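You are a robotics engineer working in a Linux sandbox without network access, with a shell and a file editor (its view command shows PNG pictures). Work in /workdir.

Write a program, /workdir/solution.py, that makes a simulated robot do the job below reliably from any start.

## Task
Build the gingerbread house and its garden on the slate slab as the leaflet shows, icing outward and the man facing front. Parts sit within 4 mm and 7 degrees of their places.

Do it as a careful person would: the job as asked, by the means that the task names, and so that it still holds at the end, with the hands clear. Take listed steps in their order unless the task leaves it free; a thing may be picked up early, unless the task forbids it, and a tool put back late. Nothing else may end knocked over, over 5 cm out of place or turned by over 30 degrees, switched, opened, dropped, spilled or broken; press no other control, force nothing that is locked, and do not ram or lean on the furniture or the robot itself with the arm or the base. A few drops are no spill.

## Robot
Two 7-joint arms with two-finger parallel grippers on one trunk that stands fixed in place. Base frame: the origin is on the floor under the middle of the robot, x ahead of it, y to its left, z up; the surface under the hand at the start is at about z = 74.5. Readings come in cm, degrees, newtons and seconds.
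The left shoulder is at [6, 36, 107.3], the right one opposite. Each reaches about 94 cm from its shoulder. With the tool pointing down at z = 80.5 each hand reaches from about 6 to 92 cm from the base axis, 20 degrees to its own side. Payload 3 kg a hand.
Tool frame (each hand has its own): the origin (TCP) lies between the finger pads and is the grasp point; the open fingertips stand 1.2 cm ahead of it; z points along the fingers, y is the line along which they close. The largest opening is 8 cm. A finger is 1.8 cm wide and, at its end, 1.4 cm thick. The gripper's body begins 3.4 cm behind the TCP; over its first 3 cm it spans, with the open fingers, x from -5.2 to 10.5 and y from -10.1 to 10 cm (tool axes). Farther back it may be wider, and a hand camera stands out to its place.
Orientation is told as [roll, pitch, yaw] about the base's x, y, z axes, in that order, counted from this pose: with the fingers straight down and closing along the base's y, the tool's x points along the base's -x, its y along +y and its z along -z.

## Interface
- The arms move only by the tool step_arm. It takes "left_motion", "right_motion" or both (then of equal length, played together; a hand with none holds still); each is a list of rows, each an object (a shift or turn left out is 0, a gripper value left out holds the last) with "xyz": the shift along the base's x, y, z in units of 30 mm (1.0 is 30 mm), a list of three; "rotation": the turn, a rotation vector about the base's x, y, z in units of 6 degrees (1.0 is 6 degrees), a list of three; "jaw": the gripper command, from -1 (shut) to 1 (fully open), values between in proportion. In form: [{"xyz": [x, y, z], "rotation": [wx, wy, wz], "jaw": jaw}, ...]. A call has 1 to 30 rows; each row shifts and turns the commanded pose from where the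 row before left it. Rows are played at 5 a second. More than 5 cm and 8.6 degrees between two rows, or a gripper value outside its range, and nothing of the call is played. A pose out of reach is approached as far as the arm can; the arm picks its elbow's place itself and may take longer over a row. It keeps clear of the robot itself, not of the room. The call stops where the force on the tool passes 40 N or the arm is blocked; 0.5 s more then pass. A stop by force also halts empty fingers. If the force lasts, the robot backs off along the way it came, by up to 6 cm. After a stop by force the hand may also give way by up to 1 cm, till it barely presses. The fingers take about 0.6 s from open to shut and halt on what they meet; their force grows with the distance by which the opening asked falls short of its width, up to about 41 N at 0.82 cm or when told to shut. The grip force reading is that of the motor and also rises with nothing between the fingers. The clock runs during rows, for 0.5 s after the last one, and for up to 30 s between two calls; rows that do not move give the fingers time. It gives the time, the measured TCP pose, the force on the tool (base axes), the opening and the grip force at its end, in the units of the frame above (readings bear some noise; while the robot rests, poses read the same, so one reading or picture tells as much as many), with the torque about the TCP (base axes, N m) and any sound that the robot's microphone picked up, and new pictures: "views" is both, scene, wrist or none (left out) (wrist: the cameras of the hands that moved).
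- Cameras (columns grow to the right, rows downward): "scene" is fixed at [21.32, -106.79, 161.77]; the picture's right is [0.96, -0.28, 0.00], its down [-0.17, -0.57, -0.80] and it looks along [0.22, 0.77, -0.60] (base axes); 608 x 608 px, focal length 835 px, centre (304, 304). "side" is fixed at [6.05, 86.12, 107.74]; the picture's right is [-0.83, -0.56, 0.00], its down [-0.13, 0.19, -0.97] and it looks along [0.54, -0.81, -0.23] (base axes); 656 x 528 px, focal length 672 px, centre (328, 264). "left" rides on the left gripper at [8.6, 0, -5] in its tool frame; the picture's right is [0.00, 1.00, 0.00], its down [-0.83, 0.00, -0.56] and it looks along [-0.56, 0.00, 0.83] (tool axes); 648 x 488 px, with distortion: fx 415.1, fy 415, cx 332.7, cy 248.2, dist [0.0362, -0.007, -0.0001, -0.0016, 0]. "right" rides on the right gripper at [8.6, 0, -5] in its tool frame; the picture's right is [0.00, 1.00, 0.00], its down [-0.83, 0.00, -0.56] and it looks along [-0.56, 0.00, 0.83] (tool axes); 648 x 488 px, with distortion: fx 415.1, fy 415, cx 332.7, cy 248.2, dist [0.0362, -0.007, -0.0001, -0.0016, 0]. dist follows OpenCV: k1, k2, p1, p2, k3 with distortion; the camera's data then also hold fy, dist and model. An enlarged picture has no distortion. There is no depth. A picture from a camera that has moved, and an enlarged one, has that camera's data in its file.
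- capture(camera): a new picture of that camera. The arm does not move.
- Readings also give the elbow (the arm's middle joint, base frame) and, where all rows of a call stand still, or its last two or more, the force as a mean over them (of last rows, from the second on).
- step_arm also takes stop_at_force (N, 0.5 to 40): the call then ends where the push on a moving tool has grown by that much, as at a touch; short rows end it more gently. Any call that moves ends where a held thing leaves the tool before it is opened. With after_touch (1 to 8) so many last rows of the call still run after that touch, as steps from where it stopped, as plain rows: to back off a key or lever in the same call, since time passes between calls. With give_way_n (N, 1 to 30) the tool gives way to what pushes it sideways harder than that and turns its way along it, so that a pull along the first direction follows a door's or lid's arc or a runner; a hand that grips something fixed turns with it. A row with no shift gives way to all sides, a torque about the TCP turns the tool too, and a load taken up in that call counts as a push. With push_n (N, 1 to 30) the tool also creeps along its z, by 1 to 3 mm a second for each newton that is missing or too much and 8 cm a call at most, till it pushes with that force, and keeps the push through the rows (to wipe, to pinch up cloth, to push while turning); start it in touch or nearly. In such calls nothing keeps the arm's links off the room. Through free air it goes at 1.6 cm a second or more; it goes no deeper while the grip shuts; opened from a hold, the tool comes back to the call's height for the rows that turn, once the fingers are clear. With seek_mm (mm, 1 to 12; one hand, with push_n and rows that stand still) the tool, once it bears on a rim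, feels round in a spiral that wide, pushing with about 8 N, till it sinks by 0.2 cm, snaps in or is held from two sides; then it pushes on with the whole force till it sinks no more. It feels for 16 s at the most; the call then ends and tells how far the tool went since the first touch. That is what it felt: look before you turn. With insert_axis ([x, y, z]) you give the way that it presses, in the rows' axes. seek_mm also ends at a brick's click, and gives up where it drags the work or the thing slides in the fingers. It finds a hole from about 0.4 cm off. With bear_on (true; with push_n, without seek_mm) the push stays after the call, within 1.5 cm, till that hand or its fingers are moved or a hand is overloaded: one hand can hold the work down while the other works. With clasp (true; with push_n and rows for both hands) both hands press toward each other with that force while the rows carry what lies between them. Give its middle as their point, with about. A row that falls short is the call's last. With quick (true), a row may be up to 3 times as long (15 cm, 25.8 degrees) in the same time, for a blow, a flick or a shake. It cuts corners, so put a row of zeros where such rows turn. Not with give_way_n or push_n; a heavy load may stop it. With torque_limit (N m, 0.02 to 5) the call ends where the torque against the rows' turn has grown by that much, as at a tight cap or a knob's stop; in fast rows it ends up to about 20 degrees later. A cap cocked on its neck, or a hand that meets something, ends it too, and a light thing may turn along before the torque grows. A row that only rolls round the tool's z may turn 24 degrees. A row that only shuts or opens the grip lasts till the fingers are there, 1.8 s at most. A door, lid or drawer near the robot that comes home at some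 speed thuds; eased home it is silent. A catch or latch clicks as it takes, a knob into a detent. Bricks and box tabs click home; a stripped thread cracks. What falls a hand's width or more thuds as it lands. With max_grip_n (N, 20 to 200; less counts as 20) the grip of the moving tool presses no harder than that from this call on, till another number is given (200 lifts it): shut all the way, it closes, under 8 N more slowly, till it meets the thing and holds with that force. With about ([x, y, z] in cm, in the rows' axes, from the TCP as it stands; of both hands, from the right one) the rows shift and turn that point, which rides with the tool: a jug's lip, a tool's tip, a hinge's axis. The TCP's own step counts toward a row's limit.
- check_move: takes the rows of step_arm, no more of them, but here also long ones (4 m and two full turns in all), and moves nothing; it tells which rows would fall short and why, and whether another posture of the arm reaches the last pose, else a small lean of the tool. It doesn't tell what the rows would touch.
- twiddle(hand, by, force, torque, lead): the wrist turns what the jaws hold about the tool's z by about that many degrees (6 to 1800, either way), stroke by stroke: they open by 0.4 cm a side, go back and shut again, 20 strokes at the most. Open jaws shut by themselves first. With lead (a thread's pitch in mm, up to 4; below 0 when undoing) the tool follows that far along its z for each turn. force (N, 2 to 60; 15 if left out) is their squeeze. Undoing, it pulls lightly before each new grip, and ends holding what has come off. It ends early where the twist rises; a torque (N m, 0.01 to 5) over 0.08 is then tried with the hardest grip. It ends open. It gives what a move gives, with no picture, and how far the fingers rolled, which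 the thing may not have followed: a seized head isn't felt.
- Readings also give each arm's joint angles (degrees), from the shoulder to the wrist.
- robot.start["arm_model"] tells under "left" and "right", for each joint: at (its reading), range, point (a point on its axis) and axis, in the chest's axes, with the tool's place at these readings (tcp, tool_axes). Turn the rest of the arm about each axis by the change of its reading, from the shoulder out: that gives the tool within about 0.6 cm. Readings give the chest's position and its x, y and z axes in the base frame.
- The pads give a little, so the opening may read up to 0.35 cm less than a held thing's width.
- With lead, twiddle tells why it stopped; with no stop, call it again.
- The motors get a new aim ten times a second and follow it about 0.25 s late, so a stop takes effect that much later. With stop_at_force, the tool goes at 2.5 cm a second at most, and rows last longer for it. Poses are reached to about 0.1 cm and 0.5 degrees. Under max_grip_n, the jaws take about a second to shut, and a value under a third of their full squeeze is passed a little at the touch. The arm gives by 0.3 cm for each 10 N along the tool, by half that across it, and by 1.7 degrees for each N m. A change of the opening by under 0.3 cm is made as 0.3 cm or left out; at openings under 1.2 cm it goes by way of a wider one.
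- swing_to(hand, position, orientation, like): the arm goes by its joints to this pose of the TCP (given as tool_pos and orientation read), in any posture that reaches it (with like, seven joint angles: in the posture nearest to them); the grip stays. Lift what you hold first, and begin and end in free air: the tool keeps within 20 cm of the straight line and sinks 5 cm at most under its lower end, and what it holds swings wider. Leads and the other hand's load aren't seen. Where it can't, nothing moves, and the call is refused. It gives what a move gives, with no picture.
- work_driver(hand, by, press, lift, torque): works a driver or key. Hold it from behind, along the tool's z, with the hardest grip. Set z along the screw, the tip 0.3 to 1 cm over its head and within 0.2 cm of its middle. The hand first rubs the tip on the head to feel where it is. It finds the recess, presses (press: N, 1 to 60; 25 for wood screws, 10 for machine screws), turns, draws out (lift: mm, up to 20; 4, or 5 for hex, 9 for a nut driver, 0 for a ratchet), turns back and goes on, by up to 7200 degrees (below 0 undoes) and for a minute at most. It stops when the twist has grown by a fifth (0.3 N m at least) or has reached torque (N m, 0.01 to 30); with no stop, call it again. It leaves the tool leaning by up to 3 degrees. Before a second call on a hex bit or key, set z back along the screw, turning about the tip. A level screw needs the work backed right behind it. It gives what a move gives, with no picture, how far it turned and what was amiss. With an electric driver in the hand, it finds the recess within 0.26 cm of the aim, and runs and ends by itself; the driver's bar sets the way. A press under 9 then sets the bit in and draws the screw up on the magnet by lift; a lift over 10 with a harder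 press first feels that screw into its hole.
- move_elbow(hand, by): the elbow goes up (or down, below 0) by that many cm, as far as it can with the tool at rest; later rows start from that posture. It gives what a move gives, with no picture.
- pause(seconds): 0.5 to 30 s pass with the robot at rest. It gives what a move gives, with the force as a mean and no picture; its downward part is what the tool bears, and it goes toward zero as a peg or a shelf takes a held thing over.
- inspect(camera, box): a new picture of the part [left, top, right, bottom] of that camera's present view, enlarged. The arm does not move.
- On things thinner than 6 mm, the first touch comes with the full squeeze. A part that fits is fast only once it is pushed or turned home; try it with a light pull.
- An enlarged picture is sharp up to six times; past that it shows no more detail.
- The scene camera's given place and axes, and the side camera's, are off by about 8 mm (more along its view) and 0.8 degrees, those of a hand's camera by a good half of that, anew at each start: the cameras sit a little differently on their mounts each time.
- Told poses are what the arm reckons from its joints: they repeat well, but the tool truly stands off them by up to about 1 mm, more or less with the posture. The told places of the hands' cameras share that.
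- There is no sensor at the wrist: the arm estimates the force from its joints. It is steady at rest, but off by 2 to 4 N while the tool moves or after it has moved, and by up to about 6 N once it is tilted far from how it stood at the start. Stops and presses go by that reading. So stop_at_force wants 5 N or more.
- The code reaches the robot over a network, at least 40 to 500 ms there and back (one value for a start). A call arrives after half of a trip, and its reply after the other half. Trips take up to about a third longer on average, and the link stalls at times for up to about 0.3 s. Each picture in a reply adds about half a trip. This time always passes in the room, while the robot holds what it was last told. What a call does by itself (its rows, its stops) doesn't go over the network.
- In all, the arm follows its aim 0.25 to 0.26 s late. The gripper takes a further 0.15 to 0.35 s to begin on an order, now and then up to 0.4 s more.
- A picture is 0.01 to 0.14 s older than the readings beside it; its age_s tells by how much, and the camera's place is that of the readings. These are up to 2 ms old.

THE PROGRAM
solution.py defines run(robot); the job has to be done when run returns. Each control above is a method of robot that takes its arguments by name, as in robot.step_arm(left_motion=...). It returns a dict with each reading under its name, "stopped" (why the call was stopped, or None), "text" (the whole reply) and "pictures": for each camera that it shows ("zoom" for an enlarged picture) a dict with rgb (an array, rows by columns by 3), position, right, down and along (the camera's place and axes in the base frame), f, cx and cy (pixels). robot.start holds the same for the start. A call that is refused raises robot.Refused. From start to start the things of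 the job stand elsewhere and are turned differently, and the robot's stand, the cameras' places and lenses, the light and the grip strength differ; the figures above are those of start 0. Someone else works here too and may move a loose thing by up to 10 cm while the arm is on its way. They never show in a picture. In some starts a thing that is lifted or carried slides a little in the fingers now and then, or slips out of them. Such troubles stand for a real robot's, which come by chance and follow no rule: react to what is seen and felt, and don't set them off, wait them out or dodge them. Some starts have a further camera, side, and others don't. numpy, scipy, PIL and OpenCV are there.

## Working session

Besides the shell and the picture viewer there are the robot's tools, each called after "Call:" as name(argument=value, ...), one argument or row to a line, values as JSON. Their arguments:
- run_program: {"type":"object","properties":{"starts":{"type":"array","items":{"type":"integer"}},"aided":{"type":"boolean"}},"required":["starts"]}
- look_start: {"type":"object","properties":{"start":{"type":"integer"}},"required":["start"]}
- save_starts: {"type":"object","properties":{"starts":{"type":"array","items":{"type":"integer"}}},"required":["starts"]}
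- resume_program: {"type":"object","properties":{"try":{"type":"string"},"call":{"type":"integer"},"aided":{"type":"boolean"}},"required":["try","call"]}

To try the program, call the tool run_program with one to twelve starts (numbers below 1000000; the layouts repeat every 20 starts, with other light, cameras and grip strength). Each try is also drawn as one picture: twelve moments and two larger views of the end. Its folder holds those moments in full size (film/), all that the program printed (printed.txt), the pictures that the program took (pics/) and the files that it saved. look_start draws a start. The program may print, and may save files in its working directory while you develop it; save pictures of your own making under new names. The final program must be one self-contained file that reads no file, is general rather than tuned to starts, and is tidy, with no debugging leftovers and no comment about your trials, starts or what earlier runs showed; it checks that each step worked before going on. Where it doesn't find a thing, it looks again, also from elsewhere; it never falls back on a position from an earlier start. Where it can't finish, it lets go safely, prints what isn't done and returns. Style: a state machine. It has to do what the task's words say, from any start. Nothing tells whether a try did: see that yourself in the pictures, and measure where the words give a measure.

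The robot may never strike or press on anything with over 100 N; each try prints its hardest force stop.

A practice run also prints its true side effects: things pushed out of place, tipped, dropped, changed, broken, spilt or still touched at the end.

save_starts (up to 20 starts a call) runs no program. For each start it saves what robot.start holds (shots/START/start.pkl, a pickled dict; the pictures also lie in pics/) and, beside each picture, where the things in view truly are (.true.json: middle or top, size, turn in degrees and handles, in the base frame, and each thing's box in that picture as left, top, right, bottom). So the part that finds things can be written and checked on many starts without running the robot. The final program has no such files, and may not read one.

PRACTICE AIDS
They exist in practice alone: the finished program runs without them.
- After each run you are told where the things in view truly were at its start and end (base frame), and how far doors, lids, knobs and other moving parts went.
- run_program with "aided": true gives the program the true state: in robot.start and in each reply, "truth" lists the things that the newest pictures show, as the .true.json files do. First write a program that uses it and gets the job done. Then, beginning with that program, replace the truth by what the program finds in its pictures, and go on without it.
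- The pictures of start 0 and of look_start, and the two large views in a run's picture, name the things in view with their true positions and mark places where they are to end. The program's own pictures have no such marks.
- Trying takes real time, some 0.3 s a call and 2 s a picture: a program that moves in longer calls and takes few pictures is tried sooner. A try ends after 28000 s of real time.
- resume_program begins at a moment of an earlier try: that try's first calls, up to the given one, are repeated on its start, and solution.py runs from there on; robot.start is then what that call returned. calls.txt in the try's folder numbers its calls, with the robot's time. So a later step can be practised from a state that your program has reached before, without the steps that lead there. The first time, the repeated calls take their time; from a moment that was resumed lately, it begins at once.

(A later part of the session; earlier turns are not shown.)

```bash
cd /workdir && cat src/a_geometry.py src/b_shapes.py
```

```text
"""Builds the gingerbread house and its garden on the slate slab.

Lengths are in cm and angles in degrees. Poses are 4 x 4 matrices.
"""
from collections import Counter, defaultdict
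from dataclasses import dataclass, field
from functools import cached_property, lru_cache
from itertools import islice, product

import cv2
import numpy as np
from scipy.optimize import least_squares
from scipy.spatial.transform import Rotation


# ---------------------------------------------------------------- geometry

UP = np.array([0.0, 0.0, 1.0])


def shift(x=0.0, y=0.0, z=0.0):
    pose = np.eye(4)
    pose[:3, 3] = x, y, z
    return pose


def turn(axes, degrees):
    pose = np.eye(4)
    pose[:3, :3] = Rotation.from_euler(axes, degrees, degrees=True).as_matrix()
    return pose


def frame(x, y, z, origin=(0, 0, 0)):
    """The pose with these axes, made exactly orthonormal."""
    pose = shift(*origin)
    pose[:3, :3] = Rotation.from_matrix(np.array([x, y, z], float).T).as_matrix()
    return pose


def twist(vector):
    """The pose for a shift and a rotation vector."""
    pose = shift(*vector[:3])
    pose[:3, :3] = cv2.Rodrigues(np.radians(np.array(vector[3:], float)))[0]
    return pose


def untwist(pose):
    return np.r_[pose[:3, 3], Rotation.from_matrix(pose[:3, :3]).as_rotvec(degrees=True)]


def inverse(pose):
    result = np.eye(4)
    result[:3, :3] = pose[:3, :3].T
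    result[:3, 3] = -pose[:3, :3].T @ pose[:3, 3]
    return result


def apply(pose, points):
    return np.asarray(points, float) @ pose[:3, :3].T + pose[:3, 3]


def unit(vectors):
    vectors = np.asarray(vectors, float)
    return vectors / np.maximum(np.linalg.norm(vectors, axis=-1, keepdims=True), 1e-9)


def moved(pose, step):
    """The pose shifted along the base's axes."""
    return shift(*step) @ pose


def difference(start, end):
    """Shift and rotation vector from one pose to another, in the base's axes."""
    rotation = Rotation.from_matrix(end[:3, :3] @ start[:3, :3].T)
    return np.r_[end[:3, 3] - start[:3, 3], rotation.as_rotvec(degrees=True)]


def advanced(pose, step):
    """The pose after a shift and a turn about its own origin, in the base's axes."""
    result = twist(np.r_[0, 0, 0, step[3:]]) @ pose
    result[:3, 3] = pose[:3, 3] + step[:3]
    return result


def gap(a, b):
    """Distance and angle between two poses."""
    step = difference(a, b)
    return np.linalg.norm(step[:3]), np.linalg.norm(step[3:])


def heading(vector):
    return np.degrees(np.arctan2(vector[1], vector[0]))


def wrapped(degrees):
    return (degrees + 180.0) % 360.0 - 180.0


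def few(items, count):
    return items[np.random.default_rng(0).permutation(len(items))[:count]]


def arc(x, y, radius, first=0.0, last=360.0, count=16):
    angles = np.radians(np.linspace(first, last, count, endpoint=last - first < 360))
    return [(x + radius * np.cos(a), y + radius * np.sin(a)) for a in angles]


def mirrored(half):
    """A whole outline from its right half, which runs from the bottom to the top."""
    return list(half) + [(-x, y) for x, y in reversed(half) if abs(x) > 1e-6]


def rectangle(x0, x1, y0, y1):
    return [(x0, y0), (x1, y0), (x1, y1), (x0, y1)]


def spaced(a, b, step):
    """Points spread evenly between two others, without the ends."""
    count = max(1, round(np.linalg.norm(np.subtract(b, a)) / step))
    return np.add(a, np.outer((np.arange(count) + 0.5) / count, np.subtract(b, a)))


def outline_distance(outline, points):
    """Signed distance from a polygon, negative inside."""
    side = np.roll(outline, -1, axis=0) - outline
    offset = points[:, None, :] - outline
    along = np.clip((offset * side).sum(2) / (side * side).sum(1), 0, 1)
    distance = np.linalg.norm(offset - along[..., None] * side, axis=2).min(1)
    straddles = (offset[..., 1] >= 0) != (offset[..., 1] >= side[:, 1])
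    to_left = (side[:, 0] * offset[..., 1] > side[:, 1] * offset[..., 0]) == (side[:, 1] > 0)
    return np.where((straddles & to_left).sum(1) % 2, -distance, distance)


class Prism:
    """An outline in the xy plane of a pose, drawn out along its z from low to high."""

    def __init__(self, outline, low, high, pose=np.eye(4), colour=None):
        outline = np.array(outline, float)
        clockwise = cv2.contourArea(outline.astype(np.float32), oriented=True) < 0
        self.outline = outline[::-1] if clockwise else outline
        self.low, self.high, self.pose, self.colour = low, high, pose, colour
        self.box = np.array([[*outline.min(0), low], [*outline.max(0), high]])
        self.to_own = inverse(pose)
        self.corners = apply(pose, [(x, y, z) for z in (low, high) for x, y in self.outline])

    def own_distance(self, points):
        across = outline_distance(self.outline, points[:, :2])
        along = np.maximum(self.low - points[:, 2], points[:, 2] - self.high)
        outside = np.hypot(np.maximum(across, 0), np.maximum(along, 0))
        return outside + np.minimum(np.maximum(across, along), 0)

    def distance(self, points, reach=3.0):
        """Signed distances of the points; exact up to the reach."""
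        points = apply(self.to_own, points)
        distance = np.maximum(self.box[0] - points, points - self.box[1]).max(1)
        near = distance < reach
        distance[near] = self.own_distance(points[near])
        return distance

    def hides(self, points, eye, margin=0.0):
        """Which of the points cannot be seen from the eye for this prism."""
        points = apply(self.to_own, points)
        ray = apply(self.to_own, eye) - points
        ray[np.abs(ray) < 1e-9] = 1e-9
        a, b = (self.box[0] - margin - points) / ray, (self.box[1] + margin - points) / ray
        enter = np.maximum(np.minimum(a, b).max(1), 0)
        leave = np.minimum(np.maximum(a, b).min(1), 1)
        hidden = enter < leave
        if hidden.any():
            steps = np.linspace(enter[hidden], leave[hidden], 14)[1:-1, :, None]
            samples = (points[hidden] + steps * ray[hidden]).reshape(-1, 3)
            hidden[hidden] = (self.own_distance(samples).reshape(12, -1) < margin).any(0)
        return hidden

    def edges(self, step):
        """Points on the edges, with the edge's direction and the normals of its two faces."""
        found = []
        corners = np.c_[self.outline, np.zeros(len(self.outline))]
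        ways = unit(np.roll(corners, -1, axis=0) - corners)
        normals = np.cross(ways, UP)
        for i, corner in enumerate(corners):
            for height, face in ((self.low, -UP), (self.high, UP)):
                for point in spaced(corner, corners[(i + 1) % len(corners)], step):
                    found.append((point + height * UP, ways[i], normals[i], face))
            for point in spaced(corner + self.low * UP, corner + self.high * UP, step / 2):
                found.append((point, UP, normals[i], normals[i - 1]))
        found = np.array(found) @ self.pose[:3, :3].T
        found[:, 0] += self.pose[:3, 3]
        return found

    def faces(self, step):
        """Points on the faces, with their normals."""
        found = []
        grid = np.stack(np.meshgrid(*[spaced([a], [b], step)[:, 0] for a, b in self.box.T[:2]]), -1)
        grid = grid.reshape(-1, 2)
        for point in grid[outline_distance(self.outline, grid) < -0.1]:
            found += [((*point, self.low), -UP), ((*point, self.high), UP)]
        for a, b in zip(self.outline, np.roll(self.outline, -1, axis=0)):
            normal = np.cross(unit([*(b - a), 0]), UP)
            for height in spaced([self.low], [self.high], step)[:, 0]:
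                found += [((*point, height), normal) for point in spaced(a, b, step)]
        found = np.array(found) @ self.pose[:3, :3].T
        found[:, 0] += self.pose[:3, 3]
        return found


# ---------------------------------------------------------------- the kit

TABLE_HEIGHT = 74.5
THICKNESS = 0.7
SLAB_THICKNESS = 1.4
BOARD_THICKNESS = 0.8
CLIP_HEIGHT = 0.8
PITCH = 40.0
FACING = turn("x", 90)
FRONT = shift(y=-THICKNESS / 2) @ FACING
BACK = turn("z", 180) @ FRONT
PALE = ("white", "yellow")


@dataclass
class Mark:
    """A decoration on a face: its edges and points that have its colour."""
    colour: str
    edges: np.ndarray
    spots: np.ndarray
    radius: float


def mark(colour, face, rim, outward, spots, radius, height):
    def lifted(points, z=height):
        return apply(face, np.c_[points, np.full(len(points), z)])

    normal = face[:3, 2]
    outward = np.c_[outward, np.zeros(len(outward))] @ face[:3, :3].T
    edges = [(p, np.cross(normal, o), normal, o) for p, o in zip(lifted(rim), outward)]
    spots = [(p, normal) for p in lifted(spots, max(height, 0.08))]
    return Mark(colour, np.array(edges), np.array(spots), radius)


def dot(colour, face, x, y, radius, height=0.04):
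    outward = np.array(arc(0, 0, 1, 10, 370, int(6 + 14 * radius)))
    spots = arc(x, y, radius * 0.55, 45, 405, 4) if radius > 0.7 else [(x, y)]
    return mark(colour, face, (x, y) + radius * outward, outward, spots, radius, height)


def piping(face, line, width=0.17):
    """A line of white icing."""
    line = np.array(line, float)
    pieces = [(p, unit(b - a)) for a, b in zip(line, line[1:]) for p in spaced(a, b, 0.6)]
    middle, way = np.array(pieces).transpose(1, 0, 2)
    outward = np.r_[way, -way] @ np.array([[0, 1], [-1, 0]])
    rim = np.r_[middle, middle] + outward * width / 2
    return mark("white", face, rim, outward, middle, width / 2, 0.05)


def zigzag(face, half_length, y, swing, period):
    count = round(4 * half_length / period) + 1
    xs = np.linspace(-half_length, half_length, count)
    return piping(face, [(x, y + swing * (-1) ** i) for i, x in enumerate(xs)])


def window(x, z):
    return [dot("yellow", FRONT, x, z, 1.0), piping(FRONT, arc(x, z, 1.09, 0, 359.9, 15))]


class Shape:
    """Solids and marks of one kind of thing, sampled for fitting and for clearance checks."""

    def __init__(self, solids, marks=(), step=0.35):
        self.solids, self.colour = solids, solids[0].colour
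        pieces = [(s.edges(step), s.colour, np.inf) for s in solids] + [(m.edges, m.colour, m.radius) for m in marks]
        self.edges = np.concatenate([edges for edges, _, _ in pieces])
        self.girth = np.concatenate([[radius] * len(edges) for edges, _, radius in pieces])
        self.brighter = np.concatenate([[colour in PALE] * len(edges) for edges, colour, _ in pieces])
        self.painted = np.isfinite(self.girth)
        faces = [s.faces(1.7 * step) for s in solids]
        self.skin = np.concatenate([self.edges[~self.painted, 0]] + [f[:, 0] for f in faces])
        self.box = np.array([self.skin.min(0), self.skin.max(0)])
        self.middle = self.box.mean(0)
        self.radius = np.linalg.norm(self.box[1] - self.middle)
        point, _, a, b = solids[0].edges(1.2).transpose(1, 0, 2)
        halo = point + 0.9 * unit(a + b)
        self.halo = halo[self.distance(halo) > 0.55]

        self.spots = {}
        for solid, spots in zip(solids, faces):
            for decoration in marks:
                distances = np.linalg.norm(spots[:, None, 0] - decoration.spots[:, 0], axis=2)
                spots = spots[distances.min(1) > min(decoration.radius, 0.4) + 0.2]
            self.add_spots(solid.colour, spots)
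        for decoration in marks:
            self.add_spots(decoration.colour, decoration.spots)

    def add_spots(self, colour, spots):
        self.spots[colour] = np.concatenate([self.spots.get(colour, spots[:0]), spots])

    def with_bare_back(self):
        """Notes that the face behind the icing has none."""
        iced = np.concatenate([spots for colour, spots in self.spots.items() if colour in PALE])
        self.add_spots("bare", np.stack([iced[:, 0] - (THICKNESS + 0.08) * iced[:, 1], -iced[:, 1]], 1))
        return self

    def distance(self, points):
        return np.min([solid.distance(points) for solid in self.solids], axis=0)


def biscuit(half, colour, marks):
    """A flat part: x runs along it, z up from its foot, and its icing faces -y."""
    body = Prism(mirrored(half), -THICKNESS / 2, THICKNESS / 2, FACING, colour)
    return Shape([body], marks).with_bare_back() if colour == "brown" else Shape([body], marks)


def slot(x, mouth, end):
    """The outline of a slot with a chamfered mouth, from its left lip to its right lip."""
    throat = mouth + 0.35 * np.sign(end - mouth)
    return [(x - 0.62, mouth), (x - 0.42, throat), (x - 0.42, end),
            (x + 0.42, end), (x + 0.42, throat), (x + 0.62, mouth)]


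def wall():
    half = [(6.2, 0), (6.2, 6)] + slot(4.5, 6, 2.95)[::-1]
    return biscuit(half, "brown", window(-1.9, 3.1) + window(1.9, 3.1) + [zigzag(FRONT, 3.6, 5.3, 0.2, 1.2)])


def gable(with_door):
    door = [(0.7, 4.4), (1.4, 3.4), (1.4, 0)] if with_door else []
    ear = [(6.2, 6), (6.65, 6.536), (6.037, 7.05), (5.587, 6.514)]
    marks = window(0, 7.4)
    for x in (-2.8, 2.8):
        marks += [dot(colour, FRONT, x, z, 0.35) for colour, z in (("red", 2), ("green", 3.5), ("red", 5))]
    if with_door:
        marks.append(piping(FRONT, mirrored([(1.7, 0.15), (1.7, 3.5), (0.92, 4.68)])))
    return biscuit(door + slot(4.5, 0, 3.05) + [(6.2, 0)] + ear + [(0, 11.2)], "brown", marks)


def tree(tall):
    tiers = [(2.8, 0), (2.8, 0.9), (1.7, 2.7), (2.3, 2.7), (1.3, 4.6), (1.8, 4.6)]
    if tall:
        half = slot(0, 0, 3.25)[3:] + tiers + [(0.15, 8)]
    else:
        half = tiers + [(1.12, 6)] + slot(0, 6, 3.15)[:2:-1]
    marks = [dot("red" if tall else "white", face, side * x, z, 0.22)
             for face in (FRONT, BACK) for side in (-1, 1) for x, z in ((1.8, 1.37), (1.3, 3.28), (1.0, 4.98))]
    return biscuit(half, "green", marks)


def man():
    half = [(0, 1.2), (0.6, 0), (1.9, 0), (1.9, 0.5), (1.0, 2.3), (1.0, 3.3)]
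    half += arc(1.79, 3.95, 0.65, -90, 90, 7) + arc(0, 5.5, 1.1, -55, 90, 9)
    marks = [dot("red", FRONT, 0, z, 0.24) for z in (2.33, 3.13, 3.93)]
    for side in (-1, 1):
        marks += [dot("white", FRONT, side * 0.4, 5.85, 0.16), piping(FRONT, [(side * 1.8, 3.4), (side * 1.8, 4.45)])]
    return biscuit(half, "brown", marks)


def fence():
    half = [(3.2, 0), (3.2, 2.6), (2.4, 3.4), (1.6, 2.6), (0.8, 3.4), (0, 2.6)]
    return biscuit(half, "brown", [piping(FRONT, [(x, 1.0), (x, 2.78)], 0.19) for x in (-2.4, -0.8, 0.8, 2.4)])


def roof():
    """x runs down the slope, y along the ridge and z out from the underside."""
    top = shift(z=THICKNESS)
    marks = [dot("green", top, 0, y, 0.5) for y in (-5, -2.7, 2.7, 5)]
    marks += [zigzag(top @ turn("z", 90), 6, y, 0.3 * np.sign(y), 1.5) for y in (-2.8, -1.5, 1.5, 2.8)]
    return Shape([Prism(rectangle(-3.6, 3.6, -6.5, 6.5), 0, THICKNESS, colour="brown"),
                  Prism(arc(0, 0, 0.88), THICKNESS, THICKNESS + 1.35, colour="red")], marks).with_bare_back()


def stick():
    """y runs along the stick's axis."""
    return Shape([Prism(arc(0, 0, 0.5, count=20), -6.5, 6.5, FACING, "white")], step=0.5)


def clips(place, start, end):
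    """The pair of U-shaped clips that holds a part's foot."""
    def profile(inner):
        return [(inner, 0), (inner + 0.5, 0), (inner + 0.5, 0.71), (inner + 0.42, CLIP_HEIGHT),
                (inner + 0.22, CLIP_HEIGHT), (inner, 0.5)]

    bars = []
    for flip in (0, 180):
        half = place @ turn("z", flip)
        bars.append(Prism(profile(end + 0.08), -0.4, 0.4, half @ FACING, "white"))
        for low, high in ((start + 0.03, end + 0.48), (-end - 0.48, -start - 0.03)):
            bars.append(Prism(profile(0.4), low, high, half @ turn("z", 90) @ FACING, "white"))
    return bars


# Places in the slab's frame: x to the right, y to the back, z up from its top.
SIDES = {"left": -1, "right": 1}
WALL_PLACES = {name: shift(4.5 * side, 2.5) @ turn("z", 90 * side) for name, side in SIDES.items()}
TREE_PLACES = {name: shift(11.3 * side, 4) for name, side in SIDES.items()}
ROOF_PLACES = {name: shift(y=2.5) @ turn("z", 90 - 90 * side) @ shift(2.829, 0, 8.828) @ turn("y", PITCH)
               for name, side in SIDES.items()}
MAN_PLACE, FENCE_PLACE, STICK_PLACE = shift(-8.5, -7), shift(8.5, -7), shift(0, 2.5, 11.84)


def slab():
    solids = [Prism(rectangle(-15.5, 15.5, -10.5, 10.5), -SLAB_THICKNESS, 0, colour="grey")]
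    for side in SIDES:
        solids += clips(WALL_PLACES[side], 5.2, 6.2) + clips(TREE_PLACES[side], 1.2, 2.8)
    solids += clips(MAN_PLACE, 0.6, 1.9) + clips(FENCE_PLACE, 1.6, 3.2)
    return Shape(solids, [dot("yellow", np.eye(4), 0, y, 0.79, 0.03) for y in (-4.5, -6.6, -8.7)], step=0.4)


def leaflet_zone():
    """The room behind the slab in which the leaflet leans back on its stand, in the slab's frame."""
    side_view = [(22.5, -SLAB_THICKNESS), (55, -SLAB_THICKNESS), (50, 26), (35, 26)]
    return Shape([Prism(side_view, -24, 30, turn("z", 90) @ FACING)], step=1.2)


def rails(plate):
    """The two bars between which a flat part stands on its board."""
    half = min(plate.box[1, 0], 6.2)
    return Shape([Prism(rectangle(-half, half, y, y + 0.4), 0, 0.8) for y in (-0.8, 0.4)], step=0.5)


PLATES = {"wall": wall(), "door gable": gable(True), "plain gable": gable(False), "short tree": tree(False),
          "tall tree": tree(True), "man": man(), "fence": fence()}
SHAPES = {"slab": slab(), "leaflet": leaflet_zone(), "roof": roof(), "stick": stick(), **PLATES,
          **{f"{kind} rails": rails(plate) for kind, plate in PLATES.items()}}


@lru_cache(maxsize=None)
def finger_solids(opening):
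    """The two fingers in the tool's frame: first their ends, then their shanks."""
    y = opening / 2
    end = mirrored([(0.89, -0.65), (0.89, 0.9), (0.5, 1.2)])
    shank = [(y + 1.5, -0.6), (y + 2.65, -2.5), (y + 2.65, -3.5), (y + 1.2, -3.5), (y + 1.2, -2.3), (y + 0.6, -0.6)]
    return ([Prism(end, y, y + 1.45, turn("z", side) @ FACING) for side in (0, 180)]
            + [Prism(shank, -0.95, 0.95, turn("z", side) @ FACING) for side in (90, -90)])


HAND_BODY = [Prism(mirrored([(3.2, -12), (2.5, -6), (1.9, -3.4)]), -10.3, 10.3, FACING),
             Prism(rectangle(-5.3, -2.5, -8.4, -4.3), -1.8, 1.8, FACING),
             Prism([(7.4, -6.2), (9.6, -4.6), (11.3, -7.1), (9.2, -8.6), (2.8, -10.1), (2.8, -8.8)],
                   -1.5, 1.5, FACING),
             Prism(arc(0, 0, 5.5, count=12), -30, -11)]


@lru_cache(maxsize=None)
def hand_skin(opening):
    return np.r_[Shape(HAND_BODY, step=0.8).skin, Shape(finger_solids(opening)).skin]
```

```bash
cd /workdir && cat src/c_arm.py src/d_fit.py
```

```text
# ---------------------------------------------------------------- the arms

FINGERS_DOWN = turn("y", 180)
FULL_OPENING = 8.0
GRIP_FORCE = 20.0
MAX_ROWS = 30
APPROACH = 4.5
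GRASP_PLAY = 2.0
RELEASE_PLAY = 1.0
JOINT_MARGIN = 6.0
CAMERA_PLACE = frame((0, 1, 0), (-0.827, 0, -0.562), (-0.562, 0, 0.827), (8.6, 0, -5))


class Trouble(Exception):
    """A step did not work."""


class Slipped(Trouble):
    """The held part has left the fingers."""

    def __init__(self, part):
        super().__init__(f"the {part.kind} slipped out of the fingers")
        self.part = part


class Chain:
    """The kinematics of one arm."""

    def __init__(self, model, chest):
        self.rest, self.limits = np.array(model["at"]), np.array(model["range"])
        self.points = apply(chest, model["point"])
        self.axes = np.array(model["axis"]) @ chest[:3, :3].T
        self.tool = chest @ frame(*model["tool_axes"], model["tcp"])
        self.shoulder = self.points[0]
        self.outward = np.sign(self.shoulder[1])

    def forward(self, joints):
        """The tool's pose, and a point on and the direction of each joint's axis."""
        pose, points, axes = np.eye(4), np.empty((7, 3)), np.empty((7, 3))
        for i, angle in enumerate(np.radians(joints - self.rest)):
            points[i], axes[i] = pose[:3, :3] @ self.points[i] + pose[:3, 3], pose[:3, :3] @ self.axes[i]
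            step = np.eye(4)
            step[:3, :3] = cv2.Rodrigues(self.axes[i] * angle)[0]
            step[:3, 3] = self.points[i] - step[:3, :3] @ self.points[i]
            pose = pose @ step
        return pose @ self.tool, points, axes

    def solve(self, goal):
        """Joint angles that reach the pose with the elbow up, or None."""
        joints = np.array([heading(goal[:3, 3] - self.shoulder) * self.axes[0, 2], 10, 0, 110, 0, 60, 0])
        left = self.forward(joints)[0][:3, :3].T @ goal[:3, :3]
        roll = np.degrees(np.arctan2(left[1, 0] - left[0, 1], left[0, 0] + left[1, 1]))
        joints[6] = roll * np.sign(self.axes[6] @ self.tool[:3, 2])
        free = [0, 1, 3, 4, 5, 6]
        for _ in range(25):
            tool, points, axes = self.forward(joints)
            error = difference(tool, goal)
            if np.abs(error).max() < 0.03:
                joints[6] = wrapped(joints[6] - self.limits[6].mean()) + self.limits[6].mean()
                spare = np.minimum(joints - self.limits[:, 0], self.limits[:, 1] - joints)
                return joints if spare.min() > JOINT_MARGIN and joints[3] > 35 else None
            jacobian = np.c_[np.radians(np.cross(axes, tool[:3, 3] - points)), axes][free]
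            step = np.linalg.solve(jacobian @ jacobian.T + 1e-4 * np.eye(6), jacobian @ error)
            joints[free] += step * min(1, 25 / np.abs(step).max())
        return None

    def spheres(self, joints):
        """Centres and radii of spheres that cover the arm and its hand."""
        tool, points, _ = self.forward(joints)
        line = [points[0], points[3], points[4], apply(tool, (0, 0, -21)), apply(tool, (0, 0, -10))]
        links = np.concatenate([np.linspace(a, b, count)
                                for a, b, count in zip(line, line[1:], (5, 7, 2, 3))])
        hand = apply(tool, [(0, -7, -7), (0, 7, -7), (8.5, 0, -7), (0, 0, -2)])
        return np.r_[links, hand], np.r_[np.full(len(links), 7.0), np.full(len(hand), 4.5)]


class Arm:
    """One arm with its gripper and its camera."""

    def __init__(self, robot, side):
        self.robot, self.side = robot, side
        chest = frame(*robot.start["chest axes"], robot.start["chest position"])
        self.chain = Chain(robot.start["arm_model"][side], chest)
        self.mount = np.eye(4)
        self.cast = np.array([0.08, 0.07])
        self.held = None
        self.in_hand = None
        self.engaged = False
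        self.read(robot.start)
        self.aim = self.pose

    def read(self, reply):
        self.pose = (shift(*reply[f"{self.side}_tool_pos"])
                     @ turn("xyz", reply[f"{self.side}_orientation"]) @ FINGERS_DOWN)
        self.joints = np.array(reply[f"{self.side}_joint angles"])
        self.opening = reply[f"{self.side}_grip_width"]
        if self.held:
            self.held.pose = self.pose @ self.in_hand

    def finish(self, reply, aim):
        """Takes in the reply to a motion, and tells whether it ran to its end."""
        self.read(reply)
        arrived = not reply["stopped"] and gap(self.pose, aim)[0] < 0.6
        self.aim = aim if arrived else self.pose
        if self.held and (self.opening < 0.3 or "left the tool" in (reply["stopped"] or "")):
            part, self.held = self.held, None
            raise Slipped(part)
        return arrived

    def move(self, goal, pace=3.0, **options):
        """Goes in a straight line, by so many cm a row. False where it was stopped."""
        step = difference(self.aim, goal)
        if np.abs(step).max() < 0.01:
            return True
        count = int(max(np.linalg.norm(step[:3]) / pace, np.linalg.norm(step[3:]) / min(8, 6 * pace))) + 1
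        step = step / count
        row = {"xyz": list(step[:3] / 3), "rotation": list(step[3:] / 6)}
        for done in range(0, count, MAX_ROWS):
            rows = [row] * min(MAX_ROWS, count - done)
            reply = self.robot.step_arm(**{f"{self.side}_motion": rows}, **options)
            if not self.finish(reply, advanced(self.aim, step * len(rows))):
                return False
        return True

    def swing(self, goal, joints):
        """Goes by the joints. False where the robot finds no way."""
        orientation = Rotation.from_matrix((goal @ FINGERS_DOWN)[:3, :3]).as_euler("xyz", degrees=True)
        try:
            reply = self.robot.swing_to(hand=self.side, position=list(goal[:3, 3]),
                                        orientation=list(orientation), like=list(joints))
        except self.robot.Refused:
            return False
        if not self.finish(reply, goal):
            raise Trouble(f"the {self.side} arm was stopped on its way")
        return True

    def set_jaws(self, opening):
        row = {"jaw": 2 * min(opening / FULL_OPENING, 1) - 1}
        self.read(self.robot.step_arm(**{f"{self.side}_motion": [row]}, max_grip_n=GRIP_FORCE))

    def hold(self, part, pose):
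        self.held, self.in_hand, part.pose = part, inverse(self.pose) @ pose, pose

    def let_go(self):
        self.held, self.engaged = None, True
        self.set_jaws(self.opening + RELEASE_PLAY + 0.1)

    def withdraw(self):
        """Takes the fingers out from among the things: empty ones backward, loaded ones upward."""
        self.engaged = False
        self.move(moved(self.aim, APPROACH * UP) if self.held else self.aim @ shift(z=-APPROACH), 0.5, stop_at_force=15)

    def solids(self):
        """The hand's solids, each with the pose that it is given in."""
        return [(solid, self.pose) for solid in HAND_BODY + finger_solids(round(self.opening, 2))]

    def camera_pose(self, picture):
        """Where the camera is, by the picture's told axes and the calibrated mount."""
        told = frame(picture["right"], picture["down"], picture["along"])
        told[:3, 3] = self.pose[:3, 3] + (told @ inverse(CAMERA_PLACE))[:3, :3] @ CAMERA_PLACE[:3, 3]
        return told @ self.mount


def looking(target, distance, azimuth, elevation, roll=0.0):
    """The tool's pose whose camera looks at the target, along that heading and so far down."""
    camera = turn("z", azimuth) @ turn("y", elevation) @ frame((0, 1, 0), (0, 0, 1), (1, 0, 0)) @ turn("z", roll)
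    return shift(*target) @ camera @ shift(z=-distance) @ inverse(CAMERA_PLACE)


# ---------------------------------------------------------------- fitting shapes to pictures

@dataclass(eq=False)
class Thing:
    kind: str
    pose: np.ndarray

    @property
    def shape(self):
        return SHAPES[self.kind]

    @property
    def middle(self):
        return apply(self.pose, self.shape.middle)

    def solids(self):
        return [(solid, self.pose) for solid in self.shape.solids]


class View:
    """A picture, the camera's pose (x right, y down, z ahead) and the hands that may hide things."""

    def __init__(self, picture, pose, hands, cast):
        self.rgb = picture["rgb"].astype(np.float32)
        self.pose, self.hands, self.cast = pose, hands, cast
        self.focal = np.array([picture["f"], picture.get("fy", picture["f"])])
        self.centre = np.array([picture["cx"], picture["cy"]]) - 0.5
        self.distortion = picture.get("dist", np.zeros(5))
        self.size = np.array(self.rgb.shape[1::-1])
        self.blurs = {}

    @property
    def eye(self):
        return self.pose[:3, 3]

    def project(self, points):
        local = (points - self.eye) @ self.pose[:3, :3]
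        x, y = np.moveaxis(local[..., :2] / np.maximum(local[..., 2:], 1e-3), -1, 0)
        k1, k2, p1, p2, _ = self.distortion
        r2 = np.minimum(x * x + y * y, 2.0)
        radial = 1 + k1 * r2 + k2 * r2 * r2
        x, y = (x * radial + 2 * p1 * x * y + p2 * (r2 + 2 * x * x),
                y * radial + 2 * p2 * x * y + p1 * (r2 + 2 * y * y))
        return np.stack([x, y], -1) * self.focal + self.centre

    def contains(self, pixels, border=3):
        return ((pixels > border) & (pixels < self.size - 1 - border)).all(-1)

    def shows(self, points, blockers, margin=0.15):
        """Which points are in the picture and not behind a hand or one of the blockers."""
        shown = self.contains(self.project(points))
        for solid, pose in self.hands + blockers:
            if shown.any():
                to_own = inverse(pose)
                shown[shown] = ~solid.hides(apply(to_own, points[shown]), apply(to_own, self.eye), margin)
        return shown

    def sample(self, pixels, blur):
        if blur not in self.blurs:
            self.blurs[blur] = cv2.GaussianBlur(self.rgb, (0, 0), blur)
        return cv2.remap(self.blurs[blur], pixels.astype(np.float32), None, cv2.INTER_LINEAR,
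                         borderMode=cv2.BORDER_REPLICATE)

    def lookup(self, image, points):
        pixels = np.clip(self.project(points) + 0.5, 0, self.size - 1).astype(int)
        return image[pixels[..., 1], pixels[..., 0]]

    def cover(self, solids):
        """A mask of the picture where these solids are."""
        mask = np.zeros(self.size[::-1], np.uint8)
        for solid, pose in solids:
            corners = apply(pose, solid.corners)
            if ((corners - self.eye) @ self.pose[:3, 2]).min() > 1:
                low, high = np.split(self.project(corners).round().astype(np.int32), 2)
                sides = np.stack([low, high, np.roll(high, 1, 0), np.roll(low, 1, 0)], 1)
                for polygon in [low, high, *sides]:
                    cv2.fillPoly(mask, [polygon], 1)
        return cv2.dilate(mask, None) > 0

    @cached_property
    def tint(self):
        """For each pixel, the logarithms of red over green and of green over blue."""
        return -np.diff(np.log(cv2.GaussianBlur(self.rgb, (0, 0), 0.6) + 6), axis=2)

    @cached_property
    def scale(self):
        """Pixels for each cm at the table."""
        return self.focal[0] * max(-self.pose[2, 2], 0.5) / (self.eye[2] - TABLE_HEIGHT)

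    @cached_property
    def colours(self):
        """How much each pixel looks like each of the kit's colours, from 0 to 1."""
        def ramp(values, none, full):
            return np.clip((values - none) / (full - none), 0, 1).astype(np.float32)

        red, yellow = np.moveaxis(self.tint - self.cast, 2, 0)
        blue = cv2.GaussianBlur(self.rgb[..., 2], (0, 0), 0.6) + 10
        around = cv2.morphologyEx(blue, cv2.MORPH_OPEN, disc(0.9 * self.scale))
        maps = {"brown": ramp(red - yellow / 2, 0.12, 0.18) * ramp(red, 0.26, 0.36),
                "green": ramp(red, 0.05, -0.12) * ramp(yellow, 0.15, 0.3),
                "red": ramp(red - yellow / 2, 0.38, 0.55),
                "yellow": ramp(yellow - red, 0.22, 0.38) * ramp(red, -0.05, 0.05),
                "grey": ramp(np.hypot(red, yellow), 0.17, 0.1) * ramp(blue, 40, 60),
                "white": ramp(blue / around, 1.15, 1.45) * ramp(yellow, 0.5, 0.3)}
        maps["bare"] = 1 - cv2.dilate(np.maximum(maps["white"], maps["yellow"]), disc(0.1 * self.scale))
        return maps


def disc(radius):
    return cv2.getStructuringElement(cv2.MORPH_ELLIPSE, (2 * round(radius) + 1,) * 2)


def visible_edges(shape, pose, view, blockers):
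    """Indices of the shape's edge points that the view shows, with a weight and a side for each."""
    eye = apply(inverse(pose), view.eye)
    point, way, a, b = shape.edges.transpose(1, 0, 2)
    sight = unit(eye - point)
    facing_a, facing_b = (sight * a).sum(1), (sight * b).sum(1)
    outline = np.where(shape.painted, facing_a > 0.3, facing_a * facing_b < 0)
    crease = ~shape.painted & (np.minimum(facing_a, facing_b) > 0.15) & ((a * b).sum(1) < 0.6)
    chosen = np.flatnonzero((outline | crease) & (np.abs((sight * way).sum(1)) < 0.93))
    outward = np.where(shape.painted[:, None], b, unit(a + b))
    lifted = point + 0.04 * np.where(shape.painted[:, None], a, outward)
    chosen = chosen[view.contains(view.project(apply(pose, point[chosen])))]
    for solid in shape.solids:
        chosen = chosen[~solid.hides(lifted[chosen], eye, 0.01)]
    chosen = chosen[view.shows(apply(pose, (lifted + 0.3 * sight)[chosen]), blockers)]
    return chosen, outline[chosen], outward[chosen]


@dataclass
class Matches:
    """For each edge point of a shape, the strongest edges of a picture near it."""
    slopes: np.ndarray
    offsets: np.ndarray
    strengths: np.ndarray
    weights: np.ndarray
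    noise: np.ndarray


def match_edges(shape, pose, view, blockers, pivot, spread, slack):
    """Searches across each visible edge, as far as the spread of the pose may have moved it."""
    chosen, outline, outward = visible_edges(shape, pose, view, blockers)
    if len(chosen) < 4:
        return None
    points = apply(pose, shape.edges[chosen, 0])
    ways, outward = shape.edges[chosen, 1] @ pose[:3, :3].T, outward @ pose[:3, :3].T
    across = unit(np.cross(ways, points - view.eye))
    across *= np.sign((across * outward).sum(1) + 1e-9)[:, None]
    pixels = view.project(points)
    along = unit(view.project(points + 0.01 * ways) - pixels)
    normal = along @ np.array([[0, 1], [-1, 0]])
    scale = ((view.project(points + 0.01 * across) - pixels) * normal).sum(1) * 100
    normal, scale = normal * np.sign(scale)[:, None], np.abs(scale)

    own = across @ pivot[:3, :3]
    slopes = np.c_[own, np.radians(np.cross(apply(inverse(pivot), points), own))]
    reach = np.median(scale * (2.5 * np.linalg.norm(slopes * spread, axis=1) + slack)) + 3
    step = 0.7 * 2 ** int(np.clip(np.log2(max(reach / 28, np.median(scale) / 60, 1)) + 0.5, 0, 3))
    ticks = step * np.arange(-int(reach / step) - 2, int(reach / step) + 3)
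    lines = pixels[:, None] + ticks[:, None] * normal[:, None]
    profile = np.mean([view.sample(lines + k * step * along[:, None], step) for k in (-1.7, 0, 1.7)], axis=0)
    change = profile[:, 2:] - profile[:, :-2]
    steepness = np.linalg.norm(change, axis=2)
    before, peak, after = steepness[:, :-2], steepness[:, 1:-1], steepness[:, 2:]
    offsets = ticks[2:-2] + step * (before - after) / np.minimum(2 * (before - 2 * peak + after), -1e-9)
    contrast = peak / (profile[:, 2:-2].mean(2) + 40)
    strengths = ((peak >= before) & (peak > after)) * contrast ** 2 / (contrast ** 2 + 0.09 ** 2)
    unexpected = (change[:, 1:-1].sum(2) > 0) == shape.brighter[chosen, None]
    strengths *= np.where(unexpected & outline[:, None], 0.45, 1.0)
    best = np.argsort(-strengths, axis=1)[:, :2 + int(min(len(ticks) / 10, 5))]
    breadth = shape.girth[chosen] * scale * (np.abs((across * outward).sum(1)) + 0.01)
    return Matches(slopes, np.take_along_axis(offsets, best, 1) / scale[:, None],
                   np.take_along_axis(strengths, best, 1),
                   np.where(outline, 1.0, 0.3) * np.minimum(breadth / 2.5, 1), np.hypot(0.025, 0.6 / scale))


@dataclass
class Fit:
    change: np.ndarray
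    support: float = 0.0
    seen: float = 0.0


def settle(matches, steps, so_far, spread, widths):
    """Draws each of the trial steps to the nearest strong edges; gives the best and its support."""
    for width in widths:
        width = np.hypot(width, matches.noise)
        misses = matches.offsets - (steps @ matches.slopes.T)[..., None]
        likeness = matches.strengths * np.exp(-0.5 * (misses / width[:, None]) ** 2)
        nearest = likeness.argmax(2)[..., None]
        likeness, misses = (np.take_along_axis(a, nearest, 2)[..., 0] for a in (likeness, misses))
        weights = matches.weights * likeness / (likeness + 0.15) / width ** 2 / 3
        normal = np.einsum("mn,ni,nj->mij", weights, matches.slopes, matches.slopes, optimize=True)
        pull = (weights * misses) @ matches.slopes - (steps + so_far) / spread ** 2
        steps = steps + np.linalg.solve(normal + np.diag(spread ** -2.0), pull[..., None])[..., 0]
    score = np.log(likeness + 0.15) @ matches.weights / 3 - 0.5 * (((steps + so_far) / spread) ** 2).sum(1)
    best = score.argmax()
    return steps[best], np.average(likeness[best], weights=matches.weights)


def fit(shape, pose, views, spread, blockers, pivot):
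    """The small change of the pose after which the shape's edges agree best with the pictures.

    The spread tells how far off the pose may be, along and about the axes of the pivot.
    """
    spread = np.array(spread, float)
    trials = np.random.default_rng(0).normal(size=(100, 6)) * spread
    rounds = [(1.0, 0.1, trials, [0.2, 0.2, 0.14, 0.1, 0.07, 0.05, 0.05]),
              (0.2, 0.15, trials[:12] * 0.2, [0.1, 0.07, 0.05, 0.03, 0.02]),
              (0.0, 0.1, trials[:1] * 0, [0.04, 0.02, 0.01, 0, 0, 0.03])]
    so_far, result = np.zeros(6), Fit(np.eye(4))
    for share, slack, steps, widths in rounds:
        found = [match_edges(shape, result.change @ pose, view, blockers, pivot, share * spread, slack)
                 for view in views]
        found = [m for m in found if m]
        if not found:
            return Fit(np.eye(4))
        count = min(m.offsets.shape[1] for m in found)
        thinning = 1 + sum(len(m.noise) for m in found) * len(steps) // 30000
        matches = Matches(*(np.concatenate(parts)[::thinning] for parts in zip(
            *[(m.slopes, m.offsets[:, :count], m.strengths[:, :count], m.weights, m.noise) for m in found])))
        step, support = settle(matches, np.r_[[np.zeros(6)], steps[1:]], so_far, spread, widths)
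        so_far = so_far + step
        result = Fit(pivot @ twist(so_far) @ inverse(pivot), support, matches.weights.sum())
    return result
```

```bash
cd /workdir && cat src/e_find.py
```

```text
# ---------------------------------------------------------------- finding things

CONVINCING = 0.35
STICK_REST_HEIGHT = 1.3
SQUEEZE = np.diag([1, 0.973, 1, 1])  # A held part is a little narrower along the line of the grip.


@dataclass
class Sighting:
    """A thing as fitted to pictures: how well they agree, from 0 to 1, and how much of it they show."""
    thing: Thing
    agreement: float
    seen: float

    @property
    def merit(self):
        return self.agreement * min(1.0, self.seen / 25)

    @property
    def confirmed(self):
        return self.merit > CONVINCING

    @property
    def refuted(self):
        return self.seen > 15 and self.agreement < 0.8 * CONVINCING


def blockers_for(thing, others):
    """The solids of the other things that are near enough to hide the thing."""
    return [solid for other in others if other is not thing
            and np.linalg.norm(other.middle - thing.middle) < 22 + other.shape.radius for solid in other.solids()]


def colour_agreement(thing, views, blockers):
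    """How well the pictures have the thing's colours where it would show them and not around it."""
    shape, hits = thing.shape, defaultdict(list)
    for view in views:
        hidden = view.cover(view.hands + [(solid, pose) for solid, pose in blockers if solid.colour == shape.colour]
                            + thing.solids())
        halo = apply(thing.pose, shape.halo)
        halo = halo[view.contains(view.project(halo)) & ~view.lookup(hidden, halo)]
        hits["halo"] += list(1 - view.lookup(view.colours[shape.colour], halo))
        for colour, spots in shape.spots.items():
            points, normals = apply(thing.pose, spots[:, 0]), spots[:, 1] @ thing.pose[:3, :3].T
            sight = unit(view.eye - points)
            chosen = few(np.flatnonzero((sight * normals).sum(1) > 0.2), 80)
            chosen = chosen[view.shows((points + 0.25 * sight)[chosen], blockers + thing.solids(), 0.0)]
            image = view.colours[colour]
            image = image if colour == "bare" else cv2.dilate(image, disc(0.1 * view.scale))
            hits[colour] += list(view.lookup(image, points[chosen]))
    weights = [min(len(found), 16) * (0.3 if colour == "red" else 1) for colour, found in hits.items()]
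    rates = [np.log(0.15 + 0.85 * np.mean(found)) if found else 0 for found in hits.values()]
    return np.exp(np.average(rates, weights=weights)) if hits[shape.colour] else 0.0


def refine(thing, views, others, spread, hand=None):
    """Fits a thing to the pictures. For a held one, the spread is in the axes of the hand's pose."""
    blockers = blockers_for(thing, others)
    pivot, pose = (shift(*thing.middle), thing.pose) if hand is None else (hand, hand @ SQUEEZE @ inverse(hand) @ thing.pose)
    result = fit(thing.shape, pose, views, spread, blockers, pivot)
    fitted = Thing(thing.kind, result.change @ thing.pose)
    return Sighting(fitted, result.support * colour_agreement(fitted, views, blockers), result.seen)


class Evidence:
    """What the colours of some pictures say for or against a kind of thing, where no known thing is."""

    def __init__(self, kind, views, known):
        self.kind, self.shape, self.views, self.maps = kind, SHAPES[kind], views, []
        main = self.shape.colour
        for view in views:
            covered = view.cover([s for t in known if t.kind != "slab" for s in t.solids()])
            blind = view.cover(view.hands + [s for t in known if t.shape.colour == main or t.kind == "leaflet"
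                                             for s in t.solids()])
            blind[[0, -1]] = blind[:, [0, -1]] = True
            if main == "white":
                blind |= covered
            maps = {}
            for colour in self.shape.spots:
                image = cv2.dilate(view.colours[colour], disc(view.scale * (0.1 if colour in (main, "bare") else 0.3)))
                image = image - (0.9 if colour == "bare" else 0.4)
                maps[colour] = np.where(blind | (covered & (image < 0)), 0, image)
            self.maps.append(maps)

    def admits(self, points, slack):
        """Which of the points may lie on the thing."""
        votes = np.array([view.lookup(cv2.dilate(maps[self.shape.colour], disc(slack * view.scale)), points)
                          for view, maps in zip(self.views, self.maps)])
        return ((votes > 0.3).sum(0) >= (len(votes) + 2) // 3 - (len(votes) == 4)) & (votes.min(0) > -0.1)

    def scores(self, turns, middles):
        """How well the thing fits with these rotation matrices and places of its middle."""
        shape, total = self.shape, np.zeros(len(middles))
        turns = np.broadcast_to(turns, (len(middles), 3, 3)).transpose(0, 2, 1).astype(np.float32)
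        for view, maps in zip(self.views, self.maps):
            inside = view.contains(view.project(middles), -40)
            own, places = turns[inside], middles[inside, None]
            sight = own @ unit(view.eye - middles[inside])[..., None]
            total[inside] -= 1.5 * view.lookup(maps[shape.colour], (few(shape.halo, 24) - shape.middle) @ own + places).mean(1)
            for colour, spots in shape.spots.items():
                weight, spots = (3.0, few(spots, 50)) if colour == shape.colour else (2.5 / len(maps), few(spots, 16))
                facing = (spots[:, 1] @ sight)[..., 0] > 0.15
                hits = view.lookup(maps[colour], (spots[:, 0] - shape.middle) @ own + places)
                total[inside] += weight * (hits * facing).sum(1) / (facing.sum(1) + 1)
        return total

    def best(self, turns, middles, scores, count):
        """The best poses that differ from each other."""
        poses = []
        while len(poses) < count and len(scores) and scores.max() > 0.8:
            i = scores.argmax()
            poses.append(frame(*turns[i].T, middles[i]) @ shift(*-self.shape.middle))
            alike = (turns * turns[i]).sum((1, 2)) > 1 + 2 * np.cos(np.radians(25))
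            scores = np.where(alike & (np.linalg.norm(middles - middles[i], axis=1) < 1.5), 0, scores)
        return poses


def laid_out(evidence):
    """Likely poses of a thing that stands or lies as it was laid out, each with its spread."""
    kind, shape = evidence.kind, evidence.shape
    foot = SLAB_THICKNESS if kind == "slab" else BOARD_THICKNESS + STICK_REST_HEIGHT * (kind == "stick")
    pitch, step = (1.0, 6) if kind == "slab" else (0.6, 9)
    cells = np.mgrid[15:90:pitch, -75:75:pitch, 0:1].reshape(3, -1).T + (TABLE_HEIGHT + foot) * UP
    cells = cells[evidence.admits(cells + np.median(shape.spots[shape.colour][:, 0, 2]) * UP, 0.6)]
    middles = few(cells, 2500) + shape.middle[2] * UP
    turns = np.array([turn("z", angle)[:3, :3] for angle in range(0, 360, step)])
    scores = np.concatenate([evidence.scores(rotation, middles) for rotation in turns])
    poses = evidence.best(np.repeat(turns, len(middles), 0), np.tile(middles, (len(turns), 1)), scores, 8)
    lean = {"roof": 4.0, "slab": 1.0}.get(kind, 0.5)
    return [(pose, (0.5, 0.5, 0.3, lean, lean, 4)) for pose in poses]


def tumbled(evidence):
    """Likely poses of a part that may lie in any way, found by trying many and improving the best."""
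    shape, random = evidence.shape, np.random.default_rng(0)
    cells = np.mgrid[15:90:0.8, -75:75:0.8, TABLE_HEIGHT + 0.5:TABLE_HEIGHT + 15:0.8].reshape(3, -1).T
    cells = cells[evidence.admits(cells, 0.2)]
    if not len(cells):
        return []

    def rated(turns, middles):
        matrices = turns.as_matrix()
        lowest = (matrices[:, 2] @ (shape.solids[0].corners - shape.middle).T).min(1) + middles[:, 2]
        return evidence.scores(matrices, middles) - 2 * np.maximum(TABLE_HEIGHT - lowest, 0)

    count, climbers, trials = 12000, 150, 8
    half_turns = Rotation.from_rotvec(np.r_[180 * np.eye(3), np.zeros((15, 3))], degrees=True)
    flat = (Rotation.from_rotvec(random.uniform(0, 360, (count // 2, 1)) * UP, degrees=True)
            * Rotation.from_rotvec(random.choice([0, 90, 180, 270], (count // 2, 1)) * (1, 0, 0), degrees=True))
    turns = Rotation.concatenate([flat, Rotation.from_quat(random.normal(size=(count // 2, 4)))])
    middles = random.choice(cells, count) - turns.apply(0.7 * (random.choice(shape.skin, count) - shape.middle))
    scores = rated(turns, middles)
    chosen = np.argsort(-scores)[:climbers]
    for size in np.geomspace(1.0, 0.15, 20):
        parents = np.repeat(chosen, trials)
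        steps = size * random.normal(size=(len(parents), 6)) * (random.random((len(parents), 6)) < 0.6)
        flips = random.integers(len(half_turns), size=len(parents))
        steps[::trials], flips[::trials] = 0, len(half_turns) - 1
        turns = turns[parents] * Rotation.from_rotvec(20 * steps[:, 3:], degrees=True) * half_turns[flips]
        middles = middles[parents] + steps[:, :3]
        scores = rated(turns, middles)
        chosen = scores.reshape(-1, trials).argmax(1) + np.arange(0, len(scores), trials)
    poses = evidence.best(turns[chosen].as_matrix(), middles[chosen], scores[chosen], 10)
    return [(pose, (0.4, 0.4, 0.4, 5, 5, 5)) for pose in poses]


def depths(thing, other):
    """How far points of the thing's skin lie inside the other thing."""
    return -other.shape.distance(apply(inverse(other.pose) @ thing.pose, few(thing.shape.skin, 300)))


def identify(kinds, guesses, views, known):
    """Those of the wanted things that the pictures show, apart from the known ones; the clearest first."""
    found, kinds = [], list(kinds)
    while kinds and views:
        others, count = known + found, len(found)
        sightings = [refine(Thing(kind, pose), views, others, spread)
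                     for kind in sorted(set(kinds)) for pose, spread in guesses(Evidence(kind, views, others))]
        for sighting in sorted(sightings, key=lambda sighting: -sighting.merit):
            thing = sighting.thing
            if (sighting.confirmed and thing.kind in kinds
                    and all((depths(thing, other) > 0).mean() < 0.15 for other in known + found)):
                found.append(thing)
                kinds.remove(thing.kind)
        if len(found) == count:
            break
    return found
```

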